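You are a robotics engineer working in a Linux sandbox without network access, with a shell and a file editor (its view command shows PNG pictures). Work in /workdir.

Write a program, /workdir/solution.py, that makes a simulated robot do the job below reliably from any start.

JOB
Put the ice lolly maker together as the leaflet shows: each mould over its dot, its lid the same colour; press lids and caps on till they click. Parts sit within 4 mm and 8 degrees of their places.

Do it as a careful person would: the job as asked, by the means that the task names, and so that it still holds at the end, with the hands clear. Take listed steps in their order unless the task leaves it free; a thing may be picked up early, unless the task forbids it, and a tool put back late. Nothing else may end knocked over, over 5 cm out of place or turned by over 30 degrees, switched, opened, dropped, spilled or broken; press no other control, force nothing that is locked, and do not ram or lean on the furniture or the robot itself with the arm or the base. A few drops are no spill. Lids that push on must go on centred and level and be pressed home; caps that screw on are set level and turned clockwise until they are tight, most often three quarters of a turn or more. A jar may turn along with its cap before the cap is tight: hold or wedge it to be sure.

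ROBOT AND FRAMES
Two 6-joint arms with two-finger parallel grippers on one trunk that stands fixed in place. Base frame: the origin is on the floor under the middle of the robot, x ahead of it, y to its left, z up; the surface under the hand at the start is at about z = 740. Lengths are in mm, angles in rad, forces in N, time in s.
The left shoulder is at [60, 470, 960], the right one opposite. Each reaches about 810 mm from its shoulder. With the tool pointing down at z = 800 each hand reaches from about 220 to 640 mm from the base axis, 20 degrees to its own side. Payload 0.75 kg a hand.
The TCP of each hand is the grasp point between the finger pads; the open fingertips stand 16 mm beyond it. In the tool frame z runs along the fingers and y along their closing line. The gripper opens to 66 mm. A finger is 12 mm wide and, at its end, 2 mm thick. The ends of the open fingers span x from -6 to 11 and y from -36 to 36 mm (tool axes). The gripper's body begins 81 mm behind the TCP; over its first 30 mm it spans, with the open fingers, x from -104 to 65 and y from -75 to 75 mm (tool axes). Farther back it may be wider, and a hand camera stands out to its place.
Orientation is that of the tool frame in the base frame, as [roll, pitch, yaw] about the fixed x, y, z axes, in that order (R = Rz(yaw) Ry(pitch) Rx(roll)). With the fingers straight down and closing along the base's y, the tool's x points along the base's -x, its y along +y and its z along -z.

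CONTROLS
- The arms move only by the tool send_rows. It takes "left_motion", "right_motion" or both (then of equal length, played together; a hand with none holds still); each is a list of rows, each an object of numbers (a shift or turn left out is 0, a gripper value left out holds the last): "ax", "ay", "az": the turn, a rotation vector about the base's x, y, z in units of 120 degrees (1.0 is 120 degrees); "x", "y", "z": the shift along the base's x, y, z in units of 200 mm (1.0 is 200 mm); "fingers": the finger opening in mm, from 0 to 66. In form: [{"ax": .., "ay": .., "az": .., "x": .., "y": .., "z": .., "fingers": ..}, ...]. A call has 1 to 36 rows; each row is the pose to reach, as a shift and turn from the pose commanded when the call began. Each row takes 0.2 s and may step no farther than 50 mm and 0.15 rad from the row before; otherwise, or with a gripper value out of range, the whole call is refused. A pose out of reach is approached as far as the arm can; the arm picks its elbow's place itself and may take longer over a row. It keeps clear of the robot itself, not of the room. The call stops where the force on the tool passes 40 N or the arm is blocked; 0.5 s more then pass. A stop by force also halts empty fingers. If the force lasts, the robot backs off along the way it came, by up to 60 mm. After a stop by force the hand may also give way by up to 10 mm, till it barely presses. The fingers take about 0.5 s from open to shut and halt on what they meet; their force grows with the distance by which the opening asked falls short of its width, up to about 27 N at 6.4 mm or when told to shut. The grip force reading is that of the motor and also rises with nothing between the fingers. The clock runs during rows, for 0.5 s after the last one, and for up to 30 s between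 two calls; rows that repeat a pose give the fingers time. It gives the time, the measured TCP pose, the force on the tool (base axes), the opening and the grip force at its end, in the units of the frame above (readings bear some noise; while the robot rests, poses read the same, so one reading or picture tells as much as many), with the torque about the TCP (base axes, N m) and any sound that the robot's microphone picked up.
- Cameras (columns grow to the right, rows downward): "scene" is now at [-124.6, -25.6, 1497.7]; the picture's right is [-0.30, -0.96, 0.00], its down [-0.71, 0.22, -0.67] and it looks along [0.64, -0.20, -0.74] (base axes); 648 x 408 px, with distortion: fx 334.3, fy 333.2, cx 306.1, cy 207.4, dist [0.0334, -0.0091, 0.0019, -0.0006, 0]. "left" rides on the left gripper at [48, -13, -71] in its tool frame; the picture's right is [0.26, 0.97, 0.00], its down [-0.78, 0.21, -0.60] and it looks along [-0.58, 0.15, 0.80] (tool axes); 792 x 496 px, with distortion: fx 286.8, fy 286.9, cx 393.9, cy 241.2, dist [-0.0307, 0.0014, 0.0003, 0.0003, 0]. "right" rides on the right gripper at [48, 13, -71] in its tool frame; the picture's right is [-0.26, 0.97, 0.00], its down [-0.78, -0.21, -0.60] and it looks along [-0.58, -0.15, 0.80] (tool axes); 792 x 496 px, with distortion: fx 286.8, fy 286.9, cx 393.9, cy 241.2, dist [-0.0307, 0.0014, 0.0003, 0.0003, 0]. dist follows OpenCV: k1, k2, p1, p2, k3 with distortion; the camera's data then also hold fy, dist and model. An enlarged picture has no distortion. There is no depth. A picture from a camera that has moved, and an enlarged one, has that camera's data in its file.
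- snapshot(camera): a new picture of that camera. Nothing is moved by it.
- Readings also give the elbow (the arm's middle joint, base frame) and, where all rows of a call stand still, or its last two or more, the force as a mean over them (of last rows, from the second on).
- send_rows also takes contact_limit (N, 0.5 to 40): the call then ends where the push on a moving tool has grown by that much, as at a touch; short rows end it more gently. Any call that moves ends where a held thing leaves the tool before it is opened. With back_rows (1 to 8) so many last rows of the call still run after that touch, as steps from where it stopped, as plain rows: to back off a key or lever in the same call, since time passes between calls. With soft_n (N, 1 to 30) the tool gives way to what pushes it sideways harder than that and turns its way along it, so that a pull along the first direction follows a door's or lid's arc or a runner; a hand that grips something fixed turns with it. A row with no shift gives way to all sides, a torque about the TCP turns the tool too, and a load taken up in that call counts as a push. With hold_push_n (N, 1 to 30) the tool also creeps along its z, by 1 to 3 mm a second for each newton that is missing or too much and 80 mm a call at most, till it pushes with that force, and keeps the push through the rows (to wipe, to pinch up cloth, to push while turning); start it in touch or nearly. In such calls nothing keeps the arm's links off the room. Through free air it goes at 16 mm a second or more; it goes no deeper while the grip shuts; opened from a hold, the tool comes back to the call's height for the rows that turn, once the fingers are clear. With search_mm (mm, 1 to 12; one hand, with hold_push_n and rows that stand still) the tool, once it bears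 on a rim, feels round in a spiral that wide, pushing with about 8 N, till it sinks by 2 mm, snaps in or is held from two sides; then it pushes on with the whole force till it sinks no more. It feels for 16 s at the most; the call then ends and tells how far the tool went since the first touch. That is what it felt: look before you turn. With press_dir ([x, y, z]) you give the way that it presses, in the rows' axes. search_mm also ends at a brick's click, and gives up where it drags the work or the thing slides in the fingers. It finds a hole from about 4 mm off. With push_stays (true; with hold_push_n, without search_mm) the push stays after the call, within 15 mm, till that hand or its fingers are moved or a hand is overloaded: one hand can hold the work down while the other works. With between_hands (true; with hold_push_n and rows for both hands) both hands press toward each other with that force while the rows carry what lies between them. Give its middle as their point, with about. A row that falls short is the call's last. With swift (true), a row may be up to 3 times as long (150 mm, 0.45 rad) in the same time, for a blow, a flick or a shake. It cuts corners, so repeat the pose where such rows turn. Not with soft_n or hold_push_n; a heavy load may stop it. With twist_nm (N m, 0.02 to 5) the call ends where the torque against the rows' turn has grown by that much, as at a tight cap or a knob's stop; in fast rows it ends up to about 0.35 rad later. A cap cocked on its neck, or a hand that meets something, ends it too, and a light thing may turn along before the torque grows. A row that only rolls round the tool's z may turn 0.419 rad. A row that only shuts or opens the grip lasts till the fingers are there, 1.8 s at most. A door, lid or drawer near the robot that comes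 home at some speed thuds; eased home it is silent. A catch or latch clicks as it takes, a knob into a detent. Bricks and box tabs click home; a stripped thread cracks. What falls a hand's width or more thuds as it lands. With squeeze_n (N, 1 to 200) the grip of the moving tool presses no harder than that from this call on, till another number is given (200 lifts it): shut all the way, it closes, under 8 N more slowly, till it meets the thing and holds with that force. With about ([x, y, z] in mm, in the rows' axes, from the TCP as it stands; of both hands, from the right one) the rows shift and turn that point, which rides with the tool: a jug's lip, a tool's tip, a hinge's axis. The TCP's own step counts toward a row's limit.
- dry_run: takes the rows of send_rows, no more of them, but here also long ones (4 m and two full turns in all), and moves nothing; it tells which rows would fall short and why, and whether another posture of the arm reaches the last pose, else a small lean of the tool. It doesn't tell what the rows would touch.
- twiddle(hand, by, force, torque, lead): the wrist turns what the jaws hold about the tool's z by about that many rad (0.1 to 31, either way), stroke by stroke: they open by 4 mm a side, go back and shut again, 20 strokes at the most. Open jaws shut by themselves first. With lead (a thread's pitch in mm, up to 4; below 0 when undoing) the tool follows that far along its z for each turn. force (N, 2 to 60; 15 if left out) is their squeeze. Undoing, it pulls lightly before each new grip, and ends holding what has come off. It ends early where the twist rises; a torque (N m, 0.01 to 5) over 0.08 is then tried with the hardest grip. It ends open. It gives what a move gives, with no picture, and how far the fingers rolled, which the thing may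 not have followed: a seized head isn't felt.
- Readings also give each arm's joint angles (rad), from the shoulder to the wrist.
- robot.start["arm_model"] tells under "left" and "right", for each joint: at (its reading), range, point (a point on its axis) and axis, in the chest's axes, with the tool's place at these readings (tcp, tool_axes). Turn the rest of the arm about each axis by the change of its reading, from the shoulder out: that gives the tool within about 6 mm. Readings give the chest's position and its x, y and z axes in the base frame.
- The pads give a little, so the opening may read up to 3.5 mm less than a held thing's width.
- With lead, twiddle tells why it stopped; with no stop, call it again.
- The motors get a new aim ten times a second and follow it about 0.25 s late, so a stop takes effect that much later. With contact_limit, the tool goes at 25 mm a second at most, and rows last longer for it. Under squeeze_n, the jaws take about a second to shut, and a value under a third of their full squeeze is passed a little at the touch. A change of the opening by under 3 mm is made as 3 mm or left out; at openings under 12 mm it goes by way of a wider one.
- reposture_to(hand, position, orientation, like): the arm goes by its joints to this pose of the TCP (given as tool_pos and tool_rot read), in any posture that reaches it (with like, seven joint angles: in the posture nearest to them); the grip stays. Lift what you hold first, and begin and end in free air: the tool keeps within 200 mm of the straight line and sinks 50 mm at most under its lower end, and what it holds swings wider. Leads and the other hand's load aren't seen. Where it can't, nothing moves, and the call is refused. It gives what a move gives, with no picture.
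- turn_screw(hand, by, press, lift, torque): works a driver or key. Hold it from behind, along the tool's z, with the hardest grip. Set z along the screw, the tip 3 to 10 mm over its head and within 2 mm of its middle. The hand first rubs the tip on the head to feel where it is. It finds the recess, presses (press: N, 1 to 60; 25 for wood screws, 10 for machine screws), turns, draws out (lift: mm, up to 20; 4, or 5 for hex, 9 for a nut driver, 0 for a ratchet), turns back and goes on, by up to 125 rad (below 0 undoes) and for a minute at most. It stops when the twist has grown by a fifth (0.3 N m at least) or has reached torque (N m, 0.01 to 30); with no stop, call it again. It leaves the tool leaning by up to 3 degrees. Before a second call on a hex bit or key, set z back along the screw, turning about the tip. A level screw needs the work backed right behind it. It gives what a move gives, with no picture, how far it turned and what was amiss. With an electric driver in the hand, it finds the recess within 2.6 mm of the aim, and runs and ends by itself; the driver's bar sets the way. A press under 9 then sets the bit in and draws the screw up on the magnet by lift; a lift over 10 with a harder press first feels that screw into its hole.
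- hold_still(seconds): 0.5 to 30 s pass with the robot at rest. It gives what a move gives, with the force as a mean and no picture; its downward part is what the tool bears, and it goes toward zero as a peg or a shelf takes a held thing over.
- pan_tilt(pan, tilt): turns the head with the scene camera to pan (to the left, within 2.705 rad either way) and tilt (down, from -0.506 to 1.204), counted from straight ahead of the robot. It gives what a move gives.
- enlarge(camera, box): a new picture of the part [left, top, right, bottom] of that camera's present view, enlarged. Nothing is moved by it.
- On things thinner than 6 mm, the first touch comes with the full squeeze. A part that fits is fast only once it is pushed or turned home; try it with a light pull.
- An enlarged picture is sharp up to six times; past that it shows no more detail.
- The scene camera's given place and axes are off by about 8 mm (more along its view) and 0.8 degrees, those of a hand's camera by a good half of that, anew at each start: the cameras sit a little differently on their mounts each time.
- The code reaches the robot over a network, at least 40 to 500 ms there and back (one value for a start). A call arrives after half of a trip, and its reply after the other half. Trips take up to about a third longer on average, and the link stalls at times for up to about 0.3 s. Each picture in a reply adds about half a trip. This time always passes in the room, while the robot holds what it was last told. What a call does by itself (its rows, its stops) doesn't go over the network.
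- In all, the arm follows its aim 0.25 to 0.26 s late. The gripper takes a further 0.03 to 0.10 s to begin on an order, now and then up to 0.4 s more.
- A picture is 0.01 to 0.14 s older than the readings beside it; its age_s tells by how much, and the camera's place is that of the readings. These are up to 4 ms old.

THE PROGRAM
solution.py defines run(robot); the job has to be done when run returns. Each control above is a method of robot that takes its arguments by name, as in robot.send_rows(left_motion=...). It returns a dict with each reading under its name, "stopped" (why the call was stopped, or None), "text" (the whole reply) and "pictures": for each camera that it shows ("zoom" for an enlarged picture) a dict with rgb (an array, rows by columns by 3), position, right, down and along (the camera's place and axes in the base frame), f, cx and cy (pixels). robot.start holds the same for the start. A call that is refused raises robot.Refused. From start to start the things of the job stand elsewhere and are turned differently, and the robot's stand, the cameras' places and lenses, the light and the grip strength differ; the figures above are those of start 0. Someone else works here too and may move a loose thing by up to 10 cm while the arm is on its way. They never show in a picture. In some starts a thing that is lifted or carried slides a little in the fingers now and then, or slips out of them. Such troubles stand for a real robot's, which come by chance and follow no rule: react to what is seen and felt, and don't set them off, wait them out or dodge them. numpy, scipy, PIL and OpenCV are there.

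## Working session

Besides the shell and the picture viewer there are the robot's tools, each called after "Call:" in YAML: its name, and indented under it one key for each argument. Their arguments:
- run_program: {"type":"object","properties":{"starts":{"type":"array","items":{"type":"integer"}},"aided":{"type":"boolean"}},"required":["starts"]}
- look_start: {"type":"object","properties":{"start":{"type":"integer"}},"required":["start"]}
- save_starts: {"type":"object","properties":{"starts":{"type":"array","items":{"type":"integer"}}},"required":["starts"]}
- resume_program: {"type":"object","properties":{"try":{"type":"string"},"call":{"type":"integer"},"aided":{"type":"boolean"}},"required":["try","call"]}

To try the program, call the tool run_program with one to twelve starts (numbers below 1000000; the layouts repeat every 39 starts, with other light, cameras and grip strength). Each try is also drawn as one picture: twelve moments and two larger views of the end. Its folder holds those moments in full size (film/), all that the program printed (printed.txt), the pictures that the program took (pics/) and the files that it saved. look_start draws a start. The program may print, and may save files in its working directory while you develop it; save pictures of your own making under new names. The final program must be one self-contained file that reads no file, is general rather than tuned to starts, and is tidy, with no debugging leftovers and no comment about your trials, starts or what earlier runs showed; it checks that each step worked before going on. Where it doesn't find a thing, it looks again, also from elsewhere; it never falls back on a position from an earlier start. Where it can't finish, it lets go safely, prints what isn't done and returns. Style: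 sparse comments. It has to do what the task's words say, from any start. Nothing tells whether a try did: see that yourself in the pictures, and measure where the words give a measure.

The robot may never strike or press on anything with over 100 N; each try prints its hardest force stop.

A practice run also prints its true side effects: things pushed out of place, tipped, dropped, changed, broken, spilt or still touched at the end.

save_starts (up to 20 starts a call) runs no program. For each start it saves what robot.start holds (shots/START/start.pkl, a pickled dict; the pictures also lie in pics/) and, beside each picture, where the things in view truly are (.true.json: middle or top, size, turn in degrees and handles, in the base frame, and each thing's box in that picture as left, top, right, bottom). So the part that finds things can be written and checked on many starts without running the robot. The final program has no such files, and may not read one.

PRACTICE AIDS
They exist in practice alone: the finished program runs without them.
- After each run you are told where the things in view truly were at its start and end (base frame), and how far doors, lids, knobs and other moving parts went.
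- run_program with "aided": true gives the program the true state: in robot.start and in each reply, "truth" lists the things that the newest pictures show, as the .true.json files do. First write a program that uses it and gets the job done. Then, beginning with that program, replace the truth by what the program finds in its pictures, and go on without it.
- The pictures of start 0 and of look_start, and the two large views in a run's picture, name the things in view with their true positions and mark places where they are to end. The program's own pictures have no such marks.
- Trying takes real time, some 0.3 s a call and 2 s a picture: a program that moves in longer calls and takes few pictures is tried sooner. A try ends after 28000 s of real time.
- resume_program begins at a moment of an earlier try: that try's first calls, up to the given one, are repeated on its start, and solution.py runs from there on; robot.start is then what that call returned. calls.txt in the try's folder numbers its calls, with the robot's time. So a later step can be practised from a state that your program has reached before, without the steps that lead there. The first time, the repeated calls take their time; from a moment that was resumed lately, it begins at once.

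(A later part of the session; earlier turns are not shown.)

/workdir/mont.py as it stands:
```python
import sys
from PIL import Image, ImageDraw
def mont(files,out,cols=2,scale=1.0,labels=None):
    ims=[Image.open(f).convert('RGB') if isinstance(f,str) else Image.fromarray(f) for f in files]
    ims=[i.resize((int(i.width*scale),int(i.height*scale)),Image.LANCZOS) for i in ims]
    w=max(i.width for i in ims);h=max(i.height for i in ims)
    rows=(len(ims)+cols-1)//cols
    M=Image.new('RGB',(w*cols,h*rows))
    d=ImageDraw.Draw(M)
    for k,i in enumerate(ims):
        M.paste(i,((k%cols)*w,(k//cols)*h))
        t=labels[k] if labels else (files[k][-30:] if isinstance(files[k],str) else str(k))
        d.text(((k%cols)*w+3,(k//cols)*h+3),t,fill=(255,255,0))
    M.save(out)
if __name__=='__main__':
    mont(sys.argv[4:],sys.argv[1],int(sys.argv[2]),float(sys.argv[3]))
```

View /workdir/v/a.png

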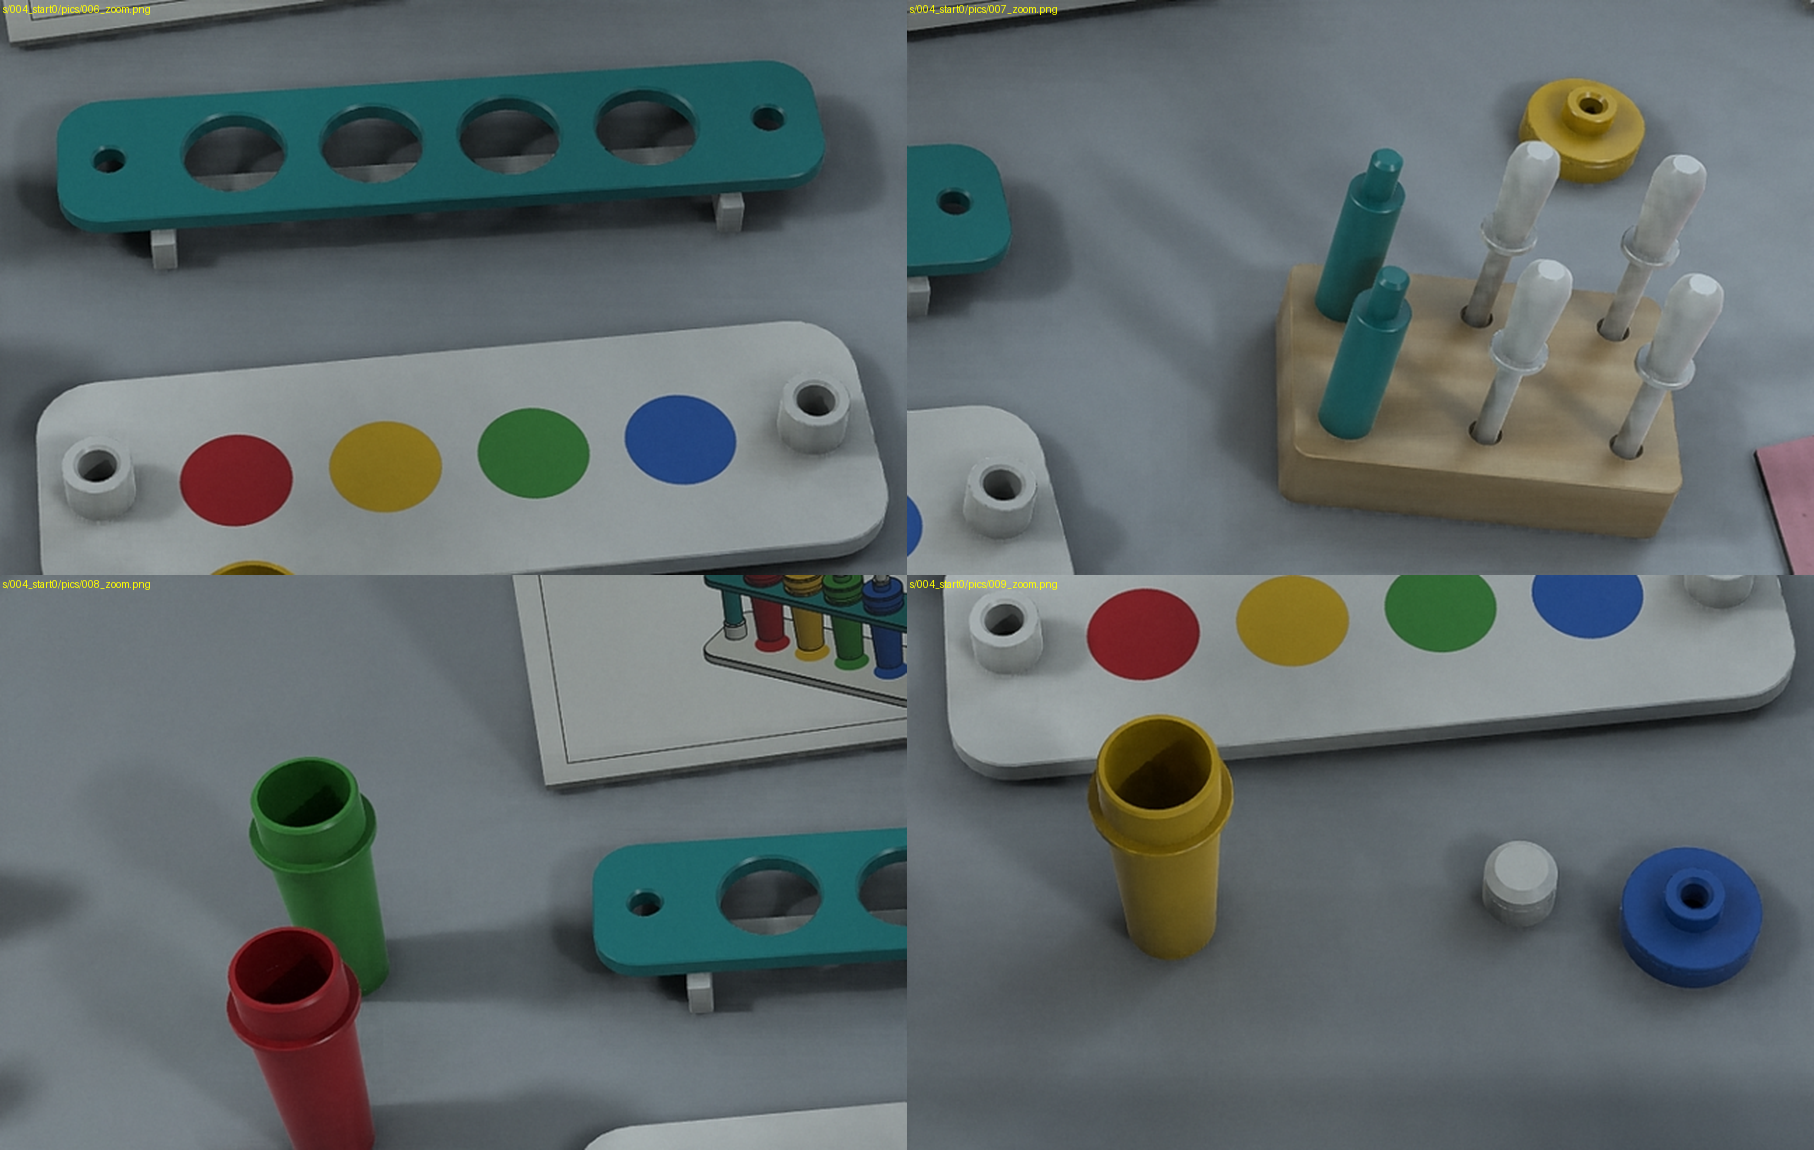

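```bash
cd /workdir; cat > dev/chk.py <<'E'
import pickle,numpy as np
from scipy.spatial.transform import Rotation as Ro
np.set_printoptions(precision=2,suppress=True,linewidth=200)
L=pickle.load(open('runs/004_start0/log.pkl','rb'))
st=pickle.load(open('shots/0/start.pkl','rb'))
def fk(m,q):
    R=np.eye(3);t=np.zeros(3)
    for i in range(7):
        if i==2: continue
        a=np.array(m['axis'][i]);a=a/np.linalg.norm(a);p=np.array(m['point'][i])
        Ri=Ro.from_rotvec(a*(q[i]-m['at'][i])).as_matrix()
        t=t+R@(p-Ri@p);R=R@Ri
    return R@m['tcp']+t+[0,0,960],R@np.array(m['tool_axes']).T
k=0
for e in L:
    if e['name']=='snapshot' and 'scene' not in e['pics']:
        k+=1
        if k%4: continue
        a=list(e['pics'])[0];s=e['st']
        p,R=fk(st['arm_model'][a],s[a+'_joint angles'])
        Rr=Ro.from_euler('xyz',s[a+'_tool_rot']).as_matrix();c=e['pics'][a]
        print(a,p-s[a+'_tool_pos'],np.degrees(Ro.from_matrix(R@Rr.T).as_rotvec()),Rr.T@(c['position']-s[a+'_tool_pos']),Rr.T@c['along']*100,c['age_s'],s['chest position'])
for a in('left','right'):
    m=st['arm_model'][a];print(fk(m,np.zeros(7)))
print(L[4]['pics'])
E
python3 dev/chk.py
```

```text
right [ 0.21 -0.17 -0.3 ] [-0.   -0.07  0.01] [ 47.91  13.26 -70.63] [-57.72 -15.25  80.23] 0.022 [-0.0, 0.1, 960.0]
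right [0.41 0.1  0.19] [ 0.03 -0.03 -0.17] [ 48.13  13.77 -70.65] [-57.64 -15.51  80.23] 0.042 [-0.0, 0.1, 960.0]
right [-0.08  0.09  0.07] [-0.04 -0.06  0.06] [ 47.78  13.07 -70.29] [-57.7  -15.44  80.21] 0.033 [-0.0, 0.1, 960.0]
right [ 0.09 -0.39 -0.31] [-0.05  0.12  0.08] [ 47.7   12.6  -70.48] [-57.58 -15.21  80.34] 0.05 [-0.0, 0.1, 960.0]
right [ 0.03 -0.22 -0.51] [-0.12  0.03 -0.11] [ 48.17  13.59 -70.6 ] [-57.63 -15.5   80.25] 0.048 [-0.0, 0.1, 960.0]
right [0.11 0.35 0.32] [ 0.13 -0.03 -0.03] [ 47.82  13.4  -70.23] [-57.7  -15.36  80.21] 0.026 [-0.0, 0.1, 960.0]
left [ 0.14 -0.1   0.45] [-0.04  0.1   0.06] [ 47.14 -12.8  -71.24] [-57.57  15.15  80.35] 0.024 [-0.0, 0.1, 960.0]
left [-0.02 -0.23 -0.21] [0.05 0.02 0.01] [ 47.15 -13.52 -71.53] [-57.68  15.2   80.27] 0.025 [-0.0, 0.1, 960.0]
left [ 0.02 -0.02  0.13] [-0.02 -0.09 -0.08] [ 47.03 -12.74 -71.03] [-57.67  15.11  80.28] 0.032 [-0.0, 0.1, 960.0]
left [0.47 0.13 0.33] [-0.03 -0.07  0.02] [ 47.94 -13.7  -71.1 ] [-57.69  15.11  80.27] 0.033 [-0.0, 0.1, 960.0]
left [ 0.21  0.12 -0.42] [0.06 0.03 0.04] [ 47.18 -13.37 -71.42] [-57.21  15.15  80.6 ] 0.052 [-0.0, 0.1, 960.0]
left [ 0.38 -0.11  0.39] [-0.07 -0.07  0.04] [ 48.05 -13.62 -71.5 ] [-57.65  15.18  80.28] 0.023 [-0.0, 0.1, 960.0]
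left [ 0.33 -0.12  0.33] [-0.08 -0.01  0.07] [ 47.58 -13.43 -71.12] [-57.61  15.15  80.32] 0.024 [-0.0, 0.1, 960.0]
(array([ 119.43,  469.97, 1759.71]), array([[ 1.,  0., -0.],
       [-0.,  1.,  0.],
       [ 0., -0.,  1.]]))
(array([ 119.42, -470.  , 1759.8 ]), array([[ 1., -0., -0.],
       [ 0.,  1., -0.],
       [ 0.,  0.,  1.]]))
{'zoom': {'position': array([-127. ,    0.1, 1489.2]), 'right': array([ 0., -1.,  0.]), 'down': array([-0.8, -0. , -0.6]), 'along': array([ 0.6,  0. , -0.8]), 'f': 2006.2, 'cx': 312.4, 'cy': 286.0, 'age_s': 0.023}}
```

```bash
cd /workdir; cat > dev/vis0.py <<'E'
import numpy as np, cv2, json, glob, pickle
from scipy.spatial.transform import Rotation as Ro
np.set_printoptions(precision=2,suppress=True,linewidth=200)
UP=np.array([0,0,1.])
def rot(v): return Ro.from_rotvec(v).as_matrix()
def rotvec(R): return Ro.from_matrix(R).as_rotvec()
def unit(v): return v/np.maximum(np.linalg.norm(v,axis=-1,keepdims=True),1e-9)
class View:
    def __init__(s,pic):
        s.rgb=pic['rgb'];s.c=np.array(pic['position'],float)
        u,_,v=np.linalg.svd(np.c_[pic['right'],pic['down'],pic['along']]);s.R=u@v
        s.f=np.array([pic['f'],pic.get('fy',pic['f'])]);s.pp=np.array([pic['cx'],pic['cy']])
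        s.dist=np.array(pic.get('dist',[0]*5),float)
        s.img=cv2.GaussianBlur(s.rgb.astype(np.float32),(0,0),0.6)
        s.dark=(cv2.blur(s.rgb.max(2),(5,5))<38).astype(np.uint8)
        s.dark=cv2.dilate(cv2.morphologyEx(s.dark,cv2.MORPH_OPEN,np.ones((15,15),np.uint8)),np.ones((9,9),np.uint8))
    def project(s,X):
        P=(X-s.c)@s.R;z=np.maximum(P[...,2],1e-3);x=P[...,0]/z;y=P[...,1]/z
        k1,k2,p1,p2,_=s.dist;r2=np.minimum(x*x+y*y,4);g=1+k1*r2+k2*r2*r2
        return np.stack([x*g+2*p1*x*y+p2*(r2+2*x*x),y*g+p1*(r2+2*y*y)+2*p2*x*y],-1)*s.f+s.pp
    def ray(s,uv):
        K=np.array([[s.f[0],0,s.pp[0]],[0,s.f[1],s.pp[1]],[0,0,1]])
        n=cv2.undistortPoints(np.array(uv,float).reshape(-1,1,2),K,s.dist).reshape(-1,2)
        return unit(np.c_[n,np.ones(len(n))]@s.R.T)
    def hit(s,uv,z):
        d=s.ray(uv);return s.c+d*((z-s.c[2])/d[:,2])[:,None]
def load(f):
    p=json.load(open(f[:-4]+'.json'));p['rgb']=cv2.imread(f)[...,::-1].copy();return p
HUE=dict(red=352,yellow=46,green=115,blue=217,teal=182)
def member(col,name):
    col=col+4
    if name=='white': return col.min(-1)/110
    if name=='dark': return -col.max(-1)/110
    s=col.sum(-1);a=(col[...,0]-.5*(col[...,1]+col[...,2]))/s;b=.866*(col[...,1]-col[...,2])/s
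    h=np.radians(HUE[name]);al=a*np.cos(h)+b*np.sin(h);ac=-a*np.sin(h)+b*np.cos(h)
    return np.clip((al-1.2*np.abs(ac))/0.25,0,1.2)
def ring(r,h,o=(0,0),n=40):
    a=np.arange(n)*2*np.pi/n;N=np.c_[np.cos(a),np.sin(a),0*a]
    return N*r+[o[0],o[1],h],N,np.c_[-N[:,1],N[:,0],0*a]
def rrect(a,b,c,h,step=5):
    X=[];N=[]
    for k,(sx,sy) in enumerate(((1,1),(-1,1),(-1,-1),(1,-1))):
        ctr=np.array([sx*(a-c),sy*(b-c),h])
        for t in np.linspace(0,np.pi/2,6)[1:-1]+k*np.pi/2:
            n=np.array([np.cos(t),np.sin(t),0]);X.append(ctr+c*n);N.append(n)
        t=(k+1)*np.pi/2;n=np.array([np.cos(t),np.sin(t),0]);d=np.array([-n[1],n[0],0]);L=2*((a,b)[k%2]-c)
        for u in np.linspace(0,L,int(L/step)+2): X.append(ctr+c*n+u*d);N.append(n)
    X=np.array(X);N=np.array(N);return X,N,np.c_[-N[:,1],N[:,0],0*N[:,0]]
def find_edges(v,X,N,T,cls,L,sig):
    u=v.project(X);t=unit(v.project(X+.05*T)-u);n=np.c_[-t[:,1],t[:,0]]
    n*=np.sign(((v.project(X+.05*N)-u)*n).sum(1))[:,None]
    k=np.arange(-L-3,L+3.1,.5)
    P=(u[:,None]+k[None,:,None]*n[:,None]).astype(np.float32)
    prof=sum(cv2.remap(v.img,*(P+d*t[:,None]).astype(np.float32).transpose(2,0,1),cv2.INTER_LINEAR) for d in(-1,0,1))/3
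    g=np.linalg.norm(prof[:,2:]-prof[:,:-2],axis=2);g=np.pad(g,((0,0),(1,1)))
    m=np.zeros(prof.shape[:2],np.float32)
    for c in set(cls): m[cls==c]=member(prof[cls==c],c)
    dm=np.zeros_like(m);dm[:,4:-4]=m[:,:-8]-m[:,8:]
    pk=(g>=np.roll(g,1,1))&(g>np.roll(g,-1,1))
    sc=pk*np.clip(dm,0,.5)*np.sqrt(np.minimum(g,30))*np.exp(-.5*(k/sig)**2)*(np.abs(k)<=L)
    j=sc.argmax(1).clip(1,len(k)-2);i=np.arange(len(X))
    a,b,c=g[i,j-1],g[i,j],g[i,j+1]
    off=k[j]+.5*np.clip(.5*(a-c)/np.minimum(a-2*b+c,-1e-6),-.5,.5)
    H,W=v.dark.shape;ui=u.round().astype(int)
    ok=(ui[:,0]>4)&(ui[:,0]<W-5)&(ui[:,1]>4)&(ui[:,1]<H-5)&((X-v.c)@v.R[:,2]>20)
    ok&=v.dark[ui[:,1].clip(0,H-1),ui[:,0].clip(0,W-1)]==0
    return u,n,off,ok&(dm[i,j]>.1)&(b>4)&(sc[i,j]>0)
E
cat > dev/geo1.py <<'E'
import sys;sys.path.insert(0,'dev')
from vis0 import *
from scipy.optimize import least_squares
run='runs/004_start0'
files=sorted(glob.glob(run+'/pics/*_right.png')+glob.glob(run+'/pics/*_left.png'))[2:]
G=dict(pitch=48.,dr=18.,bz=8.,sock=115.,sr=6.,sz=28.,ba=135.,bb=45.,bc=20.,pa=133.,pb=28.,pc=14.,pz=21.,pr=17.8,psr=5.5,psock=115.,px=536.,py=-10.,pyaw=-85.,ppitch=48.)
def model(G):
    out=[]
    Rb=rot(UP*np.radians(-83));pb=np.array([404,-16,740.])
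    Rp=rot(UP*np.radians(G['pyaw']));pp=np.array([G['px'],G['py'],740.])
    def add(t,R,p,c,sg=1,name=''): out.append((t[0]@R.T+p,sg*t[1]@R.T,t[2]@R.T,np.array([c]*len(t[0])),np.array([name]*len(t[0]))))
    for i,c in enumerate(('red','yellow','green','blue')):
        add(ring(G['dr'],G['bz'],((i-1.5)*G['pitch'],0)),Rb,pb,c,1,'dot')
        add(ring(G['pr'],G['pz'],((i-1.5)*G['ppitch'],0)),Rp,pp,'teal',-1,'hole')
    for s in(-1,1):
        add(ring(G['sr'],G['sz'],(s*G['sock'],0),20),Rb,pb,'white',-1,'sock')
        add(ring(G['psr'],G['pz'],(s*G['psock'],0),20),Rp,pp,'teal',-1,'hole')
    add(rrect(G['ba'],G['bb'],G['bc'],G['bz']),Rb,pb,'white',1,'base')
    add(rrect(G['pa'],G['pb'],G['pc'],G['pz']),Rp,pp,'teal',1,'plate')
    return [np.concatenate(x) for x in zip(*out)]
def assoc(v,G,L,sig):
    X,N,T,cls,nm=model(G)
    u,n,off,ok=find_edges(v,X,N,T,cls,L,sig)
    ok&=~((cls=='teal')&(((v.c-X)*N).sum(1)>0))
    return np.where(ok)[0],(u+n*off[:,None])[ok],n[ok]
def fitcam(v,G,sched):
    X=model(G)[0]
    for L,sig in sched:
        i,q,n=assoc(v,G,L,sig);c0,R0=v.c.copy(),v.R.copy()
        def res(x):
            v.c=c0+x[:3];v.R=rot(x[3:]/200)@R0
            return np.r_[((v.project(X[i])-q)*n).sum(1),x*.02]
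        r=least_squares(res,np.zeros(6),loss='cauchy',f_scale=max(sig/4,.4));rr=res(r.x)
    return len(i),np.median(np.abs(rr[:-6]))
def coarse(v,G):
    Rb=rot(UP*np.radians(-83));pb=np.array([404,-16,740.]);A=[];B=[]
    for i,c in enumerate(('red','yellow','green','blue')):
        X=pb+Rb@[(i-1.5)*48,0,8];m=(member(v.img,c)>.5).astype(np.uint8)
        n,lab,stt,cen=cv2.connectedComponentsWithStats(m);u=v.project(X)
        area=cv2.contourArea(v.project(ring(18,0)[0]+X).astype(np.float32))
        d=[np.linalg.norm(cen[k]-u) if .7<stt[k,4]/area<1.4 else 1e9 for k in range(1,n)]
        if d and min(d)<45:A.append(unit(X-v.c));B.append(v.ray(cen[1+np.argmin(d)])[0])
    if not A: return False
    w=np.mean(np.cross(B,A),0);v.R=rot(w)@v.R;return True
if __name__=='__main__':
    V=[]
    for f in files:
        v=View(load(f));v.name=f;v.c0,v.R0=v.c.copy(),v.R.copy()
        if not coarse(v,G): print(f,'none');continue
        n,e=fitcam(v,G,[(14,10),(10,6),(6,3),(4,2),(3,1.5)])
        print(f[-13:],n,round(e,2),v.c-v.c0,np.degrees(rotvec(v.R@v.R0.T)))
        if n>150 and e<.6:V.append(v)
    keys=[k for k in G if k not in('pitch','sz')]
    from scipy.sparse import lil_matrix
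    for it in range(3):
        A=[assoc(v,G,3,1.5) for v in V];C=[(v.c.copy(),v.R.copy()) for v in V];G0=dict(G)
        def res(x):
            for k,key in enumerate(keys):G[key]=G0[key]+x[k]
            G['bc']=G0['bc'];G['pc']=G0['pc'];G['ba']=G0['ba'];G['pa']=G0['pa'];G['bb']=G0['bb'];G['pb']=G0['pb']
            X,N=model(G)[:2];out=[x[:len(keys)]*.1]
            for j,v in enumerate(V):
                y=x[len(keys)+6*j:][:6];v.c=C[j][0]+y[:3];v.R=rot(y[3:]/200)@C[j][1];i,q,n=A[j]
                out.append(((v.project(X[i])-q)*n).sum(1))
            return np.concatenate(out)
        S=lil_matrix((len(res(np.zeros(len(keys)+6*len(V)))),len(keys)+6*len(V)));S[:,:len(keys)]=1;o=len(keys)
        for j in range(len(V)):S[o:o+len(A[j][0]),len(keys)+6*j:len(keys)+6*j+6]=1;o+=len(A[j][0])
        r=least_squares(res,np.zeros(S.shape[1]),jac_sparsity=S,loss='cauchy',f_scale=.5,max_nfev=12,x_scale='jac');rr=res(r.x)
        print({k:round(float(x),2) for k,x in G.items()},np.median(np.abs(rr)))
    pickle.dump(([(v.name,v.c,v.R,v.c0,v.R0) for v in V],G),open('v/geo1.pkl','wb'))
    ims=[]
    for v in V[3::12]:
        im=cv2.resize(v.rgb,None,fx=2,fy=2,interpolation=cv2.INTER_CUBIC)
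        for u in v.project(model(G)[0]): cv2.circle(im,tuple((u*2+.5).round().astype(int).clip(-9999,9999)),1,(255,0,255),-1)
        ims.append(im[:700,200:1300])
    from mont import mont;mont(ims,'v/a.png',2,.9)
E
export PYTHONPATH=/workdir; time python3 dev/geo1.py
```

```text
Traceback (most recent call last):
  File "/workdir/dev/geo1.py", line 2, in <module>
    from vis0 import *
  File "/workdir/dev/vis0.py", line 1, in <module>
    import numpy as np, cv2, json, glob, pickle
ModuleNotFoundError: No module named 'cv2'

real	0m0.277s
user	0m0.239s
sys	0m0.043s
```

View /workdir/v/a.png

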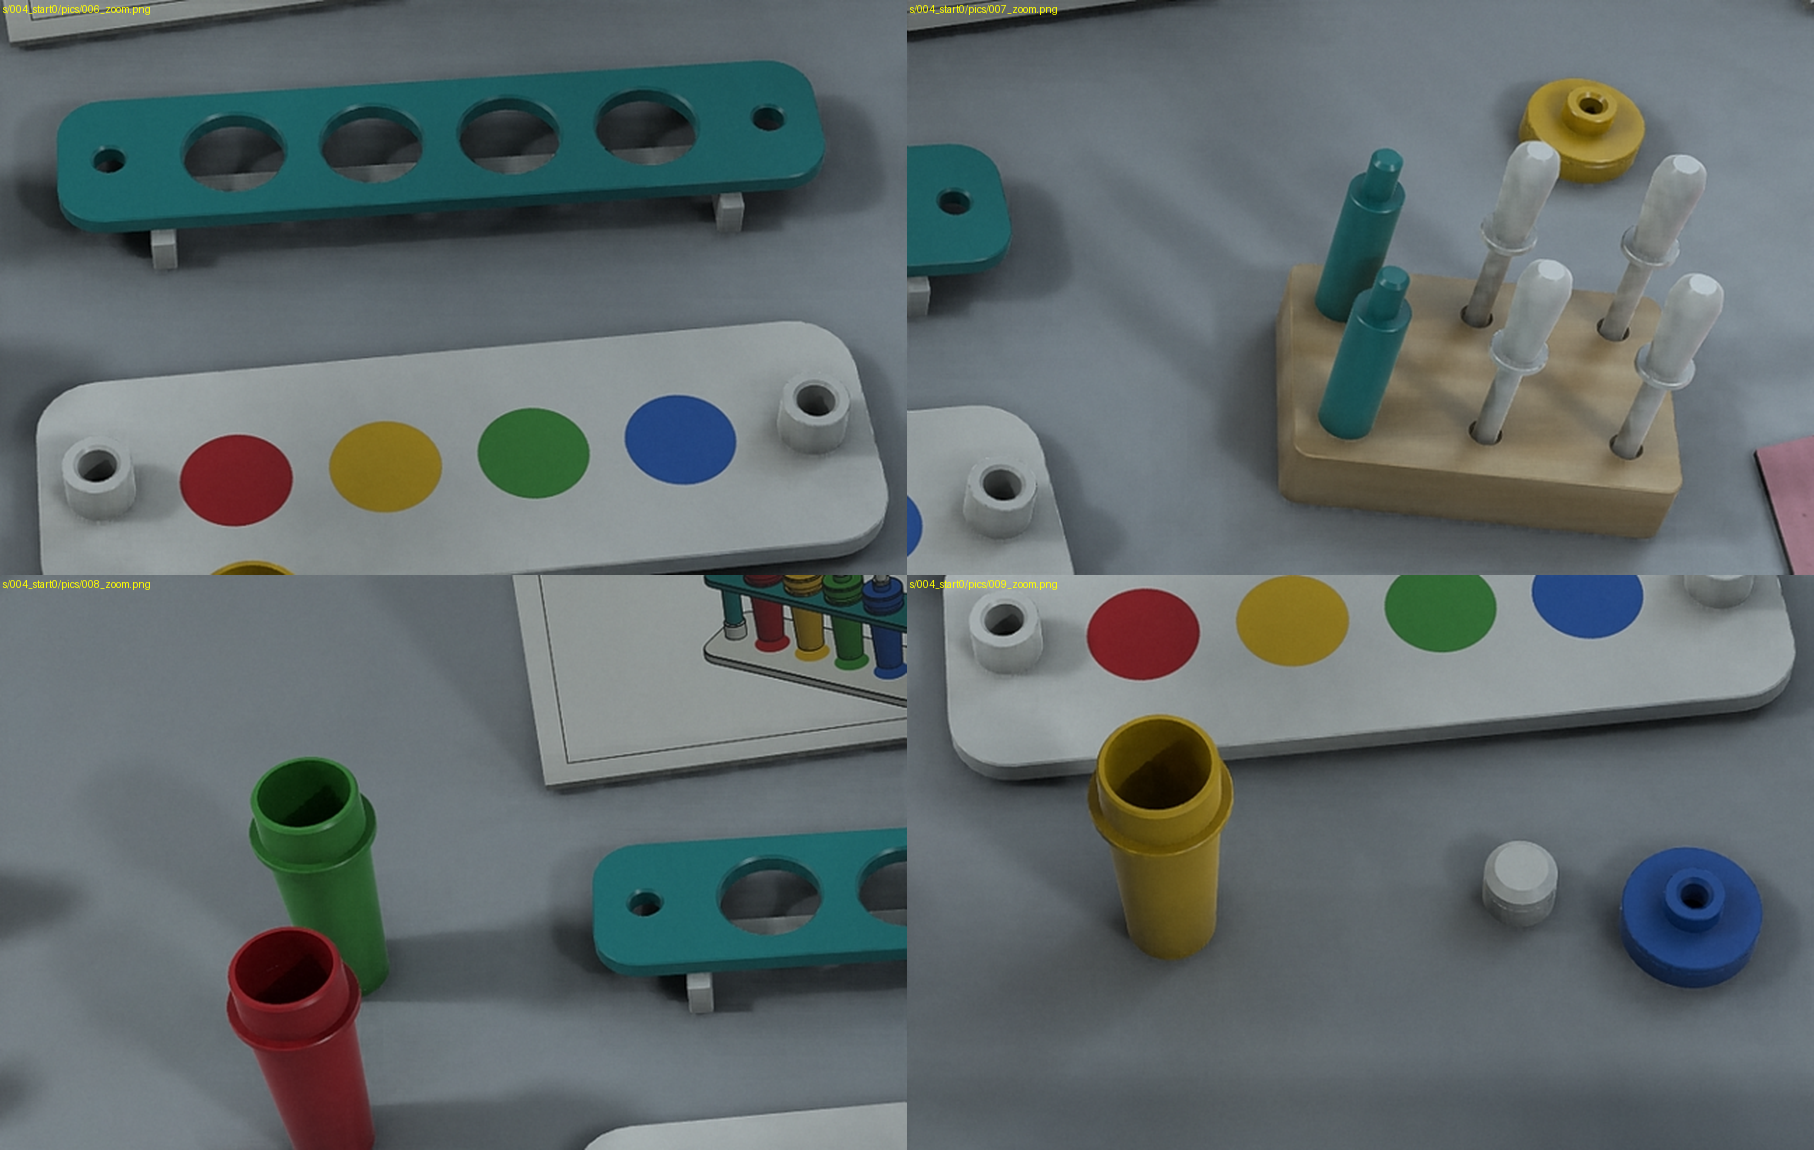

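```bash
cd /workdir; mv mont.py dev/; time python3 dev/geo1.py
```

```text
011_right.png 405 0.41 [  6.14  -1.9  -10.37] [ 0.91 -1.94  0.16]
014_right.png 426 0.41 [  2.81  -1.58 -12.25] [ 0.65 -2.18 -0.21]
016_right.png 414 0.32 [  1.28   3.2  -10.19] [ 1.14 -2.56 -0.35]
019_right.png 405 0.29 [  0.56  -0.79 -14.14] [ 0.75 -2.49  0.1 ]
021_right.png 423 0.26 [  0.36   3.11 -11.32] [ 1.25 -2.64 -0.07]
023_right.png 438 0.33 [  0.53   3.07 -10.14] [ 1.09 -2.58 -0.31]
026_right.png 452 0.47 [  2.89  -6.89 -13.02] [ 0.21 -2.01  0.16]
028_right.png 440 0.37 [  1.04  -7.6  -14.68] [ 0.11 -2.02  0.14]
031_right.png 401 0.3 [ 0.61  4.47 -8.94] [ 1.08 -2.47 -0.39]
033_right.png 432 0.42 [  3.02   0.09 -10.7 ] [ 0.74 -2.4  -0.34]
035_right.png 399 0.3 [ -0.84   3.78 -11.1 ] [ 1.07 -2.4  -0.04]
038_right.png 473 0.31 [-0.74  4.92 -6.74] [ 0.96 -2.5  -0.73]
041_right.png 417 0.42 [  2.5   -7.68 -14.29] [-0.09 -1.89 -0.01]
043_right.png 444 0.32 [  1.47  -5.19 -15.59] [ 0.12 -2.05  0.1 ]
045_right.png 429 0.43 [  4.8   -1.28 -10.03] [ 0.76 -2.32 -0.13]
048_right.png 474 0.36 [ 2.23  1.91 -9.94] [ 0.85 -2.49 -0.73]
050_right.png 406 0.43 [  4.49  -5.64 -13.33] [ 0.21 -1.83  0.18]
053_right.png 428 0.22 [ -1.94   4.56 -10.11] [ 1.04 -2.31  0.04]
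055_right.png 409 0.42 [  3.17  -5.6  -14.09] [ 0.39 -2.19  0.1 ]
058_right.png 425 0.37 [  2.43  -6.31 -15.23] [-0.06 -1.95  0.01]
060_right.png 437 0.49 [  3.56  -1.65 -10.42] [ 0.56 -2.07 -0.19]
062_right.png 455 0.27 [ -1.77   1.6  -12.17] [ 0.75 -2.6   0.01]
065_right.png 426 0.39 [  2.05  -6.95 -13.61] [ 0.39 -2.19  0.07]
067_right.png 414 0.35 [  1.36  -1.87 -14.38] [ 0.58 -2.34 -0.05]
070_right.png 378 0.29 [ 0.34  4.33 -6.22] [ 0.96 -2.45 -0.7 ]
072_right.png 405 0.32 [  0.79  -6.14 -14.89] [ 0.37 -2.22  0.  ]
/076_left.png 436 0.39 [ -2.39  -7.69 -11.46] [ 2.67 -1.46 -2.46]
/079_left.png 460 0.32 [ -3.07  -6.91 -11.59] [ 3.28 -1.83 -1.77]
/081_left.png 400 0.24 [ 0.15 -3.46 -9.42] [ 3.8  -3.15 -0.11]
/083_left.png 451 0.34 [  4.99  -2.15 -11.  ] [ 2.43 -4.24  0.04]
/086_left.png 405 0.27 [  1.51  -2.09 -10.94] [ 3.5  -3.21 -0.2 ]
/088_left.png 422 0.4 [  6.67  -2.2  -10.88] [ 1.64 -4.67  0.07]
/090_left.png 417 0.22 [-3.3  -6.03 -8.04] [ 3.88 -2.17 -1.04]
/093_left.png 435 0.37 [ 7.31 -3.01 -9.  ] [ 0.91 -4.89  0.22]
/096_left.png 400 0.29 [  2.14  -2.23 -10.92] [ 3.44 -3.31 -0.13]
/098_left.png 445 0.31 [-7.83 -7.52 -0.94] [ 4.86 -2.3  -0.  ]
/100_left.png 419 0.31 [-5.95 -7.35 -1.7 ] [ 4.7  -2.96  0.88]
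/103_left.png 452 0.32 [ -2.34  -6.06 -11.5 ] [ 3.53 -2.11 -1.36]
/105_left.png 406 0.41 [  4.95   1.15 -10.99] [ 2.58 -4.27  0.58]
/108_left.png 420 0.36 [  4.    -0.78 -11.47] [ 2.82 -3.97  0.19]
/110_left.png 398 0.27 [-7.   -7.39 -4.58] [ 3.85 -1.27 -1.84]
/113_left.png 423 0.23 [ -1.36  -1.44 -12.9 ] [ 3.68 -3.87  0.75]
/115_left.png 421 0.33 [  1.49  -3.32 -11.29] [ 3.18 -2.49 -1.17]
/117_left.png 471 0.24 [-4.09 -4.52 -9.62] [ 4.02 -3.42  0.44]
/120_left.png 429 0.43 [ 6.06 -0.53 -9.55] [ 2.21 -4.35  0.14]
/122_left.png 422 0.31 [  1.5   -0.26 -12.98] [ 3.42 -3.84  0.44]
/124_left.png 398 0.24 [-7.86 -7.83 -3.91] [ 3.79 -1.08 -2.12]
/127_left.png 418 0.35 [  1.44   0.76 -12.54] [ 3.46 -3.74  1.14]
/129_left.png 393 0.33 [  3.16  -0.35 -11.75] [ 3.46 -3.46 -0.37]
/131_left.png 419 0.28 [-2.99 -5.45 -9.71] [ 3.62 -2.17 -1.25]
/134_left.png 394 0.44 [  4.27  -0.05 -11.17] [ 3.01 -3.79  0.11]
/136_left.png 433 0.25 [  0.47  -2.44 -11.76] [ 3.47 -3.4  -0.1 ]
{'pitch': 48.0, 'dr': 18.02, 'bz': 8.19, 'sock': 114.81, 'sr': 5.66, 'sz': 28.0, 'ba': 135.0, 'bb': 45.0, 'bc': 20.0, 'pa': 133.0, 'pb': 28.0, 'pc': 14.0, 'pz': 20.92, 'pr': 18.57, 'psr': 5.73, 'psock': 115.63, 'px': 535.57, 'py': -9.66, 'pyaw': -84.71, 'ppitch': 48.09} 0.2779283083574461
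{'pitch': 48.0, 'dr': 18.02, 'bz': 8.23, 'sock': 114.64, 'sr': 5.36, 'sz': 28.0, 'ba': 135.0, 'bb': 45.0, 'bc': 20.0, 'pa': 133.0, 'pb': 28.0, 'pc': 14.0, 'pz': 21.0, 'pr': 18.64, 'psr': 5.78, 'psock': 115.79, 'px': 535.38, 'py': -9.62, 'pyaw': -84.66, 'ppitch': 48.03} 0.2754814091469099
{'pitch': 48.0, 'dr': 18.01, 'bz': 8.26, 'sock': 114.27, 'sr': 4.84, 'sz': 28.0, 'ba': 135.0, 'bb': 45.0, 'bc': 20.0, 'pa': 133.0, 'pb': 28.0, 'pc': 14.0, 'pz': 20.99, 'pr': 18.63, 'psr': 5.73, 'psock': 115.76, 'px': 535.28, 'py': -9.58, 'pyaw': -84.64, 'ppitch': 48.03} 0.27184131603380535
real	0m21.603s
user	0m22.823s
sys	0m1.975s
```

```bash
cd /workdir; cat > dev/errm.py <<'E'
import sys;sys.path.insert(0,'dev')
from vis0 import *
from scipy.optimize import least_squares
V,G=pickle.load(open('v/geo1.pkl','rb'))
L=[e for e in pickle.load(open('runs/004_start0/log.pkl','rb')) if e['name']=='snapshot' and 'scene' not in e['pics']]
def frames(q,sg):
    ax=[[0,0,sg],[0,1,0],[0,1,0],[0,0,sg],[0,1,0],[0,0,sg]];off=[[60,-470*sg,960],[0,0,0],[59.5,0,300],[0,0,200],[0,0,100],[0,0,0]]
    R=np.eye(3);p=np.zeros(3);A=[];P=[]
    for a,o,x in zip(ax,off,q):
        p=p+R@o;A.append(R@a);P.append(p);R=R@rot(np.array(a)*x)
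    return p+R@[0,0,199.8],R,np.array(A),np.array(P)
for a,sg in(('right',1),('left',-1)):
    D=[]
    for name,c,R,c0,R0 in V:
        if a not in name: continue
        e=[e for e in L if a in e['pics'] and np.allclose(e['pics'][a]['position'],c0)][0]
        s=e['st'];q=np.delete(s[a+'_joint angles'],2)
        p,Rt,A,P=frames(q,sg)
        # lever arms of gravity
        ms=[(0.8,(P[1]+P[2])/2),(0.8,(P[2]+P[4])/2),(0.9,P[4]+Rt@[-15,0,80])]
        tau=np.array([sum(np.cross(x-P[j],[0,0,-9.81*m])@A[j]/1000 for k,(m,x) in enumerate(ms) if k>=[0,0,1,2,2,2][j]) for j in range(6)])
        D.append((q,A,P,Rt,tau,c,R,c0,R0,p,np.array(s[a+'_ft_force'])))
    def design(d,mode):
        q,A,P,Rt,tau,c,R,c0,R0,p,F=d
        J=np.c_[np.cross(A,c0-P),A*200].T
        M=np.zeros((6,6));M[:3,:3]=Rt;M[3:,3:]=Rt*200
        cols=[J*0.0175,M*[1,1,1,.005,.005,.005]]
        if 'g' in mode: cols.append((J*tau*0.01)[:,1:5])
        if 'w' in mode: cols.append(np.c_[np.r_[np.eye(3),np.zeros((3,3))],np.r_[np.cross(UP,c0-[404,-16,0]),UP*200]*.0175])
        if 's' in mode: cols.append((J*np.tanh(tau/.05)*0.01)[:,3:5])
        if 'c' in mode: cols+= [J*np.sin(q)*.01,J*np.cos(q)*.01]
        if 'f' in mode:
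            tf=np.cross(A,p-P)@F/1000;cols.append((J*tf*0.01)[:,:3])
        return np.concatenate(cols,1)
    y=np.concatenate([np.r_[d[5]-d[7],rotvec(d[6]@d[8].T)*200] for d in D])
    for mode in('','g','gw','gws','gwc','gwf','gwsf'):
        X=np.concatenate([design(d,mode) for d in D]);x=np.linalg.solve(X.T@X+.02*np.eye(X.shape[1]),X.T@y)
        r=(y-X@x).reshape(-1,6);r[:,3:]*=57.3/200
        print(a,mode,r.std(0),'\n     ',x if 'c' not in mode else '')
    print(np.array([d[4] for d in D]).mean(0),np.array([d[4] for d in D]).std(0))
E
python3 dev/errm.py
```

```text
right  [1.39 1.26 2.57 0.33 0.17 0.23] 
      [ 0.43 -1.01  1.71 -0.33 -1.46 -0.98 -2.34 -3.74 12.85  4.6  -4.96  4.33]
right g [1.46 1.04 2.51 0.29 0.16 0.09] 
      [ 0.46 -1.84  3.03 -0.4  -1.59 -0.82 -3.39 -3.88 13.77  4.45 -6.29  3.94  0.18 -0.58  3.01  3.14]
right gw [1.25 0.8  2.54 0.25 0.12 0.09] 
      [  0.41  -1.41   2.17  -0.34  -0.73  -0.41  -5.76  -3.06   8.34   4.89  -3.43   2.97   0.15  -0.89  -0.61   1.24  -3.69  -4.85 -11.03   0.26]
right gws [1.22 0.81 2.54 0.25 0.13 0.08] 
      [  0.41  -1.49   2.16  -0.35  -0.51  -0.36  -5.58  -3.03   8.32   4.89  -3.23   2.89   0.16  -0.89  -0.12   1.3   -3.63  -4.77 -11.32   0.27  -0.2   -0.39]
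right gwc [1.13 0.74 2.49 0.23 0.15 0.09] 
      
right gwf [1.25 0.84 2.52 0.24 0.13 0.09] 
      [  0.41  -1.52   2.52  -0.35  -0.64  -0.41  -5.59  -3.09   8.53   4.88  -3.15   2.97   0.18  -1.12  -0.96   0.85  -3.99  -5.24 -11.12   0.25   0.04   0.06  -0.03]
right gwsf [1.21 0.86 2.52 0.24 0.13 0.09] 
      [  0.41  -1.61   2.56  -0.36  -0.43  -0.36  -5.39  -3.06   8.53   4.88  -2.92   2.88   0.19  -1.14  -0.39   0.85  -3.94  -5.18 -11.42   0.27  -0.23  -0.35   0.04   0.07  -0.03]
[ 0.    6.71  3.69  0.04  0.22 -0.  ] [0.   1.12 0.16 0.22 0.12 0.  ]
left  [1.28 1.09 3.09 0.34 0.25 0.16] 
      [ 1.43 -0.25  0.29 -4.6   1.43  2.12 -4.4  -0.25 11.95 -3.37 -0.53 -1.56]
left g [1.3  0.82 2.59 0.29 0.34 0.11] 
      [ 1.46  1.62 -0.41 -4.67  1.52  2.21 -5.93 -0.16  9.86 -3.14 -1.64 -1.47 -0.38  0.39  1.66 -1.65]
left gw [1.22 0.79 2.62 0.23 0.17 0.11] 
      [  1.52  -0.13  -0.11  -4.72   2.15   1.69  -5.8    1.91   4.76  -2.42   0.35  -1.45  -0.19   0.26  -0.69  -2.84   1.41  -2.35 -11.69   0.64]
left gws [1.23 0.79 2.62 0.21 0.17 0.11] 
      [  1.52  -0.02  -0.37  -4.72   2.2    1.68  -6.03   1.87   4.71  -2.44   0.15  -1.53  -0.2    0.38  -1.34  -2.49   1.3   -2.19 -11.41   0.63   0.24  -0.22]
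left gwc [1.18 0.72 2.63 0.2  0.15 0.12] 
      
left gwf [1.23 0.77 2.51 0.23 0.18 0.12] 
      [  1.52  -0.3   -0.37  -4.76   2.2    1.77  -5.92   1.88   4.84  -2.26   0.43  -1.23  -0.13   0.38  -0.71  -3.18   1.26  -2.14 -11.73   0.65  -0.04  -0.07  -0.04]
left gwsf [1.23 0.76 2.51 0.21 0.18 0.12] 
      [  1.53  -0.23  -0.74  -4.77   2.35   1.75  -6.14   1.87   4.78  -2.25   0.31  -1.32  -0.14   0.55  -1.37  -2.69   1.15  -1.99 -11.57   0.65   0.22  -0.41  -0.06  -0.08  -0.03]
[ 0.    7.3   3.77  0.07  0.22 -0.  ] [0.   1.19 0.15 0.21 0.14 0.  ]
```

```bash
cd /workdir; cat >> dev/errm.py <<'E'
    X=np.concatenate([design(d,'gw') for d in D]);x=np.linalg.solve(X.T@X+.02*np.eye(X.shape[1]),X.T@y)
    r=(y-X@x).reshape(-1,6);r[:,3:]*=57.3/200
    for k,d in enumerate(D):
        print(r[k],'c',d[7].round(0),'dq',(d[0]-D[k-1][0]).round(2),'F',d[10])
E
python3 dev/errm.py | grep dq | head -26
```

```text
[ 3.56 -1.54  0.16  0.04 -0.1   0.32] c [ 235. -179.  909.] dq [-0.08 -0.43  0.96 -0.36 -1.09 -0.35] F [-3.7 -6.9  3.2]
[-0.46  0.03 -1.61 -0.18 -0.05 -0.08] c [ 224. -164.  949.] dq [ 0.07 -0.05 -0.13  0.08  0.32  0.08] F [ 2.8  0.7 -7. ]
[ 0.66 -0.29  1.82 -0.   -0.19 -0.04] c [ 344. -180.  946.] dq [-0.32  0.26 -0.37  0.74  0.3  -1.4 ] F [-6.9 -6.1 -0.1]
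[-0.85  1.1   0.04  0.22  0.17 -0.09] c [ 298. -101.  989.] dq [ 0.2   0.15 -0.38 -0.35  0.45  0.92] F [ -6.4 -10.1  -1.5]
[-0.07  0.45  2.63  0.1  -0.1  -0.09] c [ 368. -174.  946.] dq [-0.19 -0.01  0.16  0.15 -0.21 -0.77] F [10.3  9.8 -2.3]
[-0.5   0.04  1.86 -0.05 -0.12 -0.09] c [ 340. -185.  965.] dq [ 0.   -0.19  0.22  0.12 -0.2  -0.04] F [ 9.1  9.  -1.9]
[-0.03 -0.93 -2.15  0.14 -0.07  0.05] c [243. -32. 946.] dq [ 0.42  0.2  -0.24 -0.72  0.18  1.86] F [ -3.5 -10.4  -0.8]
[-0.94 -0.17 -3.37  0.18 -0.18  0.06] c [215. -13. 975.] dq [ 0.05  0.   -0.1   0.09  0.17  0.09] F [-1.9 -9.2 -2. ]
[ 1.09 -0.27  3.26 -0.17 -0.22 -0.01] c [ 364. -189.  937.] dq [-0.53 -0.1   0.31  0.81 -0.33 -2.33] F [-8.2 -6.4  0.2]
[ 0.3   0.08  0.41 -0.07 -0.12 -0.13] c [ 270. -163.  941.] dq [ 0.24 -0.2   0.29 -0.5  -0.35  1.13] F [ 6.8  8.5 -2.4]
[-0.56  0.75  2.76 -0.28  0.08 -0.1 ] c [ 357. -125.  965.] dq [-0.08  0.36 -0.65  0.17  0.66 -0.65] F [-7.9 -8.5 -0.8]
[-0.87  0.12  3.82 -0.1  -0.19  0.01] c [ 358. -286.  981.] dq [-0.41 -0.45  0.62  0.58 -0.24 -0.87] F [ 9.8  4.6 -2.5]
[ 0.37  0.12 -3.44 -0.07 -0.21 -0.13] c [203.  -6. 941.] dq [ 0.84  0.43 -0.52 -1.18  0.23  2.9 ] F [ -3.1 -10.6  -0.8]
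[-1.73  0.44 -4.55 -0.31 -0.06  0.04] c [171. -79. 987.] dq [-0.   -0.31  0.32  0.08 -0.17 -0.34] F [ 3.3 12.4 -1.1]
[ 1.88 -0.85  0.5   0.02 -0.26  0.1 ] c [ 254. -171.  922.] dq [-0.33 -0.08  0.39  0.22 -0.71 -0.84] F [ 4.7  8.3 -2.3]
[-0.19 -0.28  0.22 -0.09 -0.03 -0.04] c [ 284. -274.  979.] dq [-0.36 -0.26  0.08  0.87  0.34 -1.36] F [ 4.3  4.8 -3.5]
[ 1.26 -1.23 -2.58 -0.21 -0.01  0.05] c [201. -80. 924.] dq [ 0.65  0.44 -0.37 -1.31  0.12  2.32] F [-2.1 -8.4  0.9]
[-1.29  1.32  3.8  -0.35  0.19 -0.04] c [ 381. -136.  987.] dq [-0.43  0.25 -0.63  0.73  0.57 -1.9 ] F [-9.9 -9.8 -2.1]
[ 0.8  -0.62 -1.51  0.39 -0.03 -0.01] c [258. -35. 942.] dq [ 0.29 -0.03  0.19 -0.33 -0.25  1.54] F [-1.4 -4.4  1.7]
[-0.03  0.54 -4.08 -0.2  -0.14 -0.09] c [182. -34. 955.] dq [ 0.19 -0.14  0.18 -0.22  0.    0.44] F [ 3.4 12.4 -3.3]
[ 0.45 -0.52  0.03 -0.16 -0.05 -0.06] c [ 242. -142.  930.] dq [-0.25 -0.23  0.46  0.01 -0.64 -0.65] F [ 5.4  9.3 -3.2]
[-3.11  1.99  1.01  0.01  0.11 -0.03] c [ 325. -135. 1029.] dq [-0.18  0.21 -0.69  0.48  0.87 -0.78] F [-7.6 -9.1 -2.9]
[ 0.86 -0.59 -0.57  0.69 -0.1  -0.06] c [280. -19. 956.] dq [ 0.19  0.24 -0.14 -0.19 -0.04  1.07] F [ -6.7 -12.1  -0.3]
[-1.12  0.85 -1.85  0.06  0.11 -0.04] c [ 243. -106.  987.] dq [-0.   -0.34  0.44  0.04 -0.26 -0.52] F [ 6.1 11.1 -0.3]
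[ 0.71 -0.87  4.75 -0.25 -0.27 -0.12] c [ 377. -181.  936.] dq [-0.39  0.11  0.03  0.7  -0.17 -1.61] F [-7.2 -5.7 -0.1]
[-0.26  0.24 -1.58  0.57 -0.06 -0.11] c [260. -33. 980.] dq [ 0.4   0.15 -0.41 -0.69  0.47  2.07] F [ -6.3 -10.5  -1.6]
```

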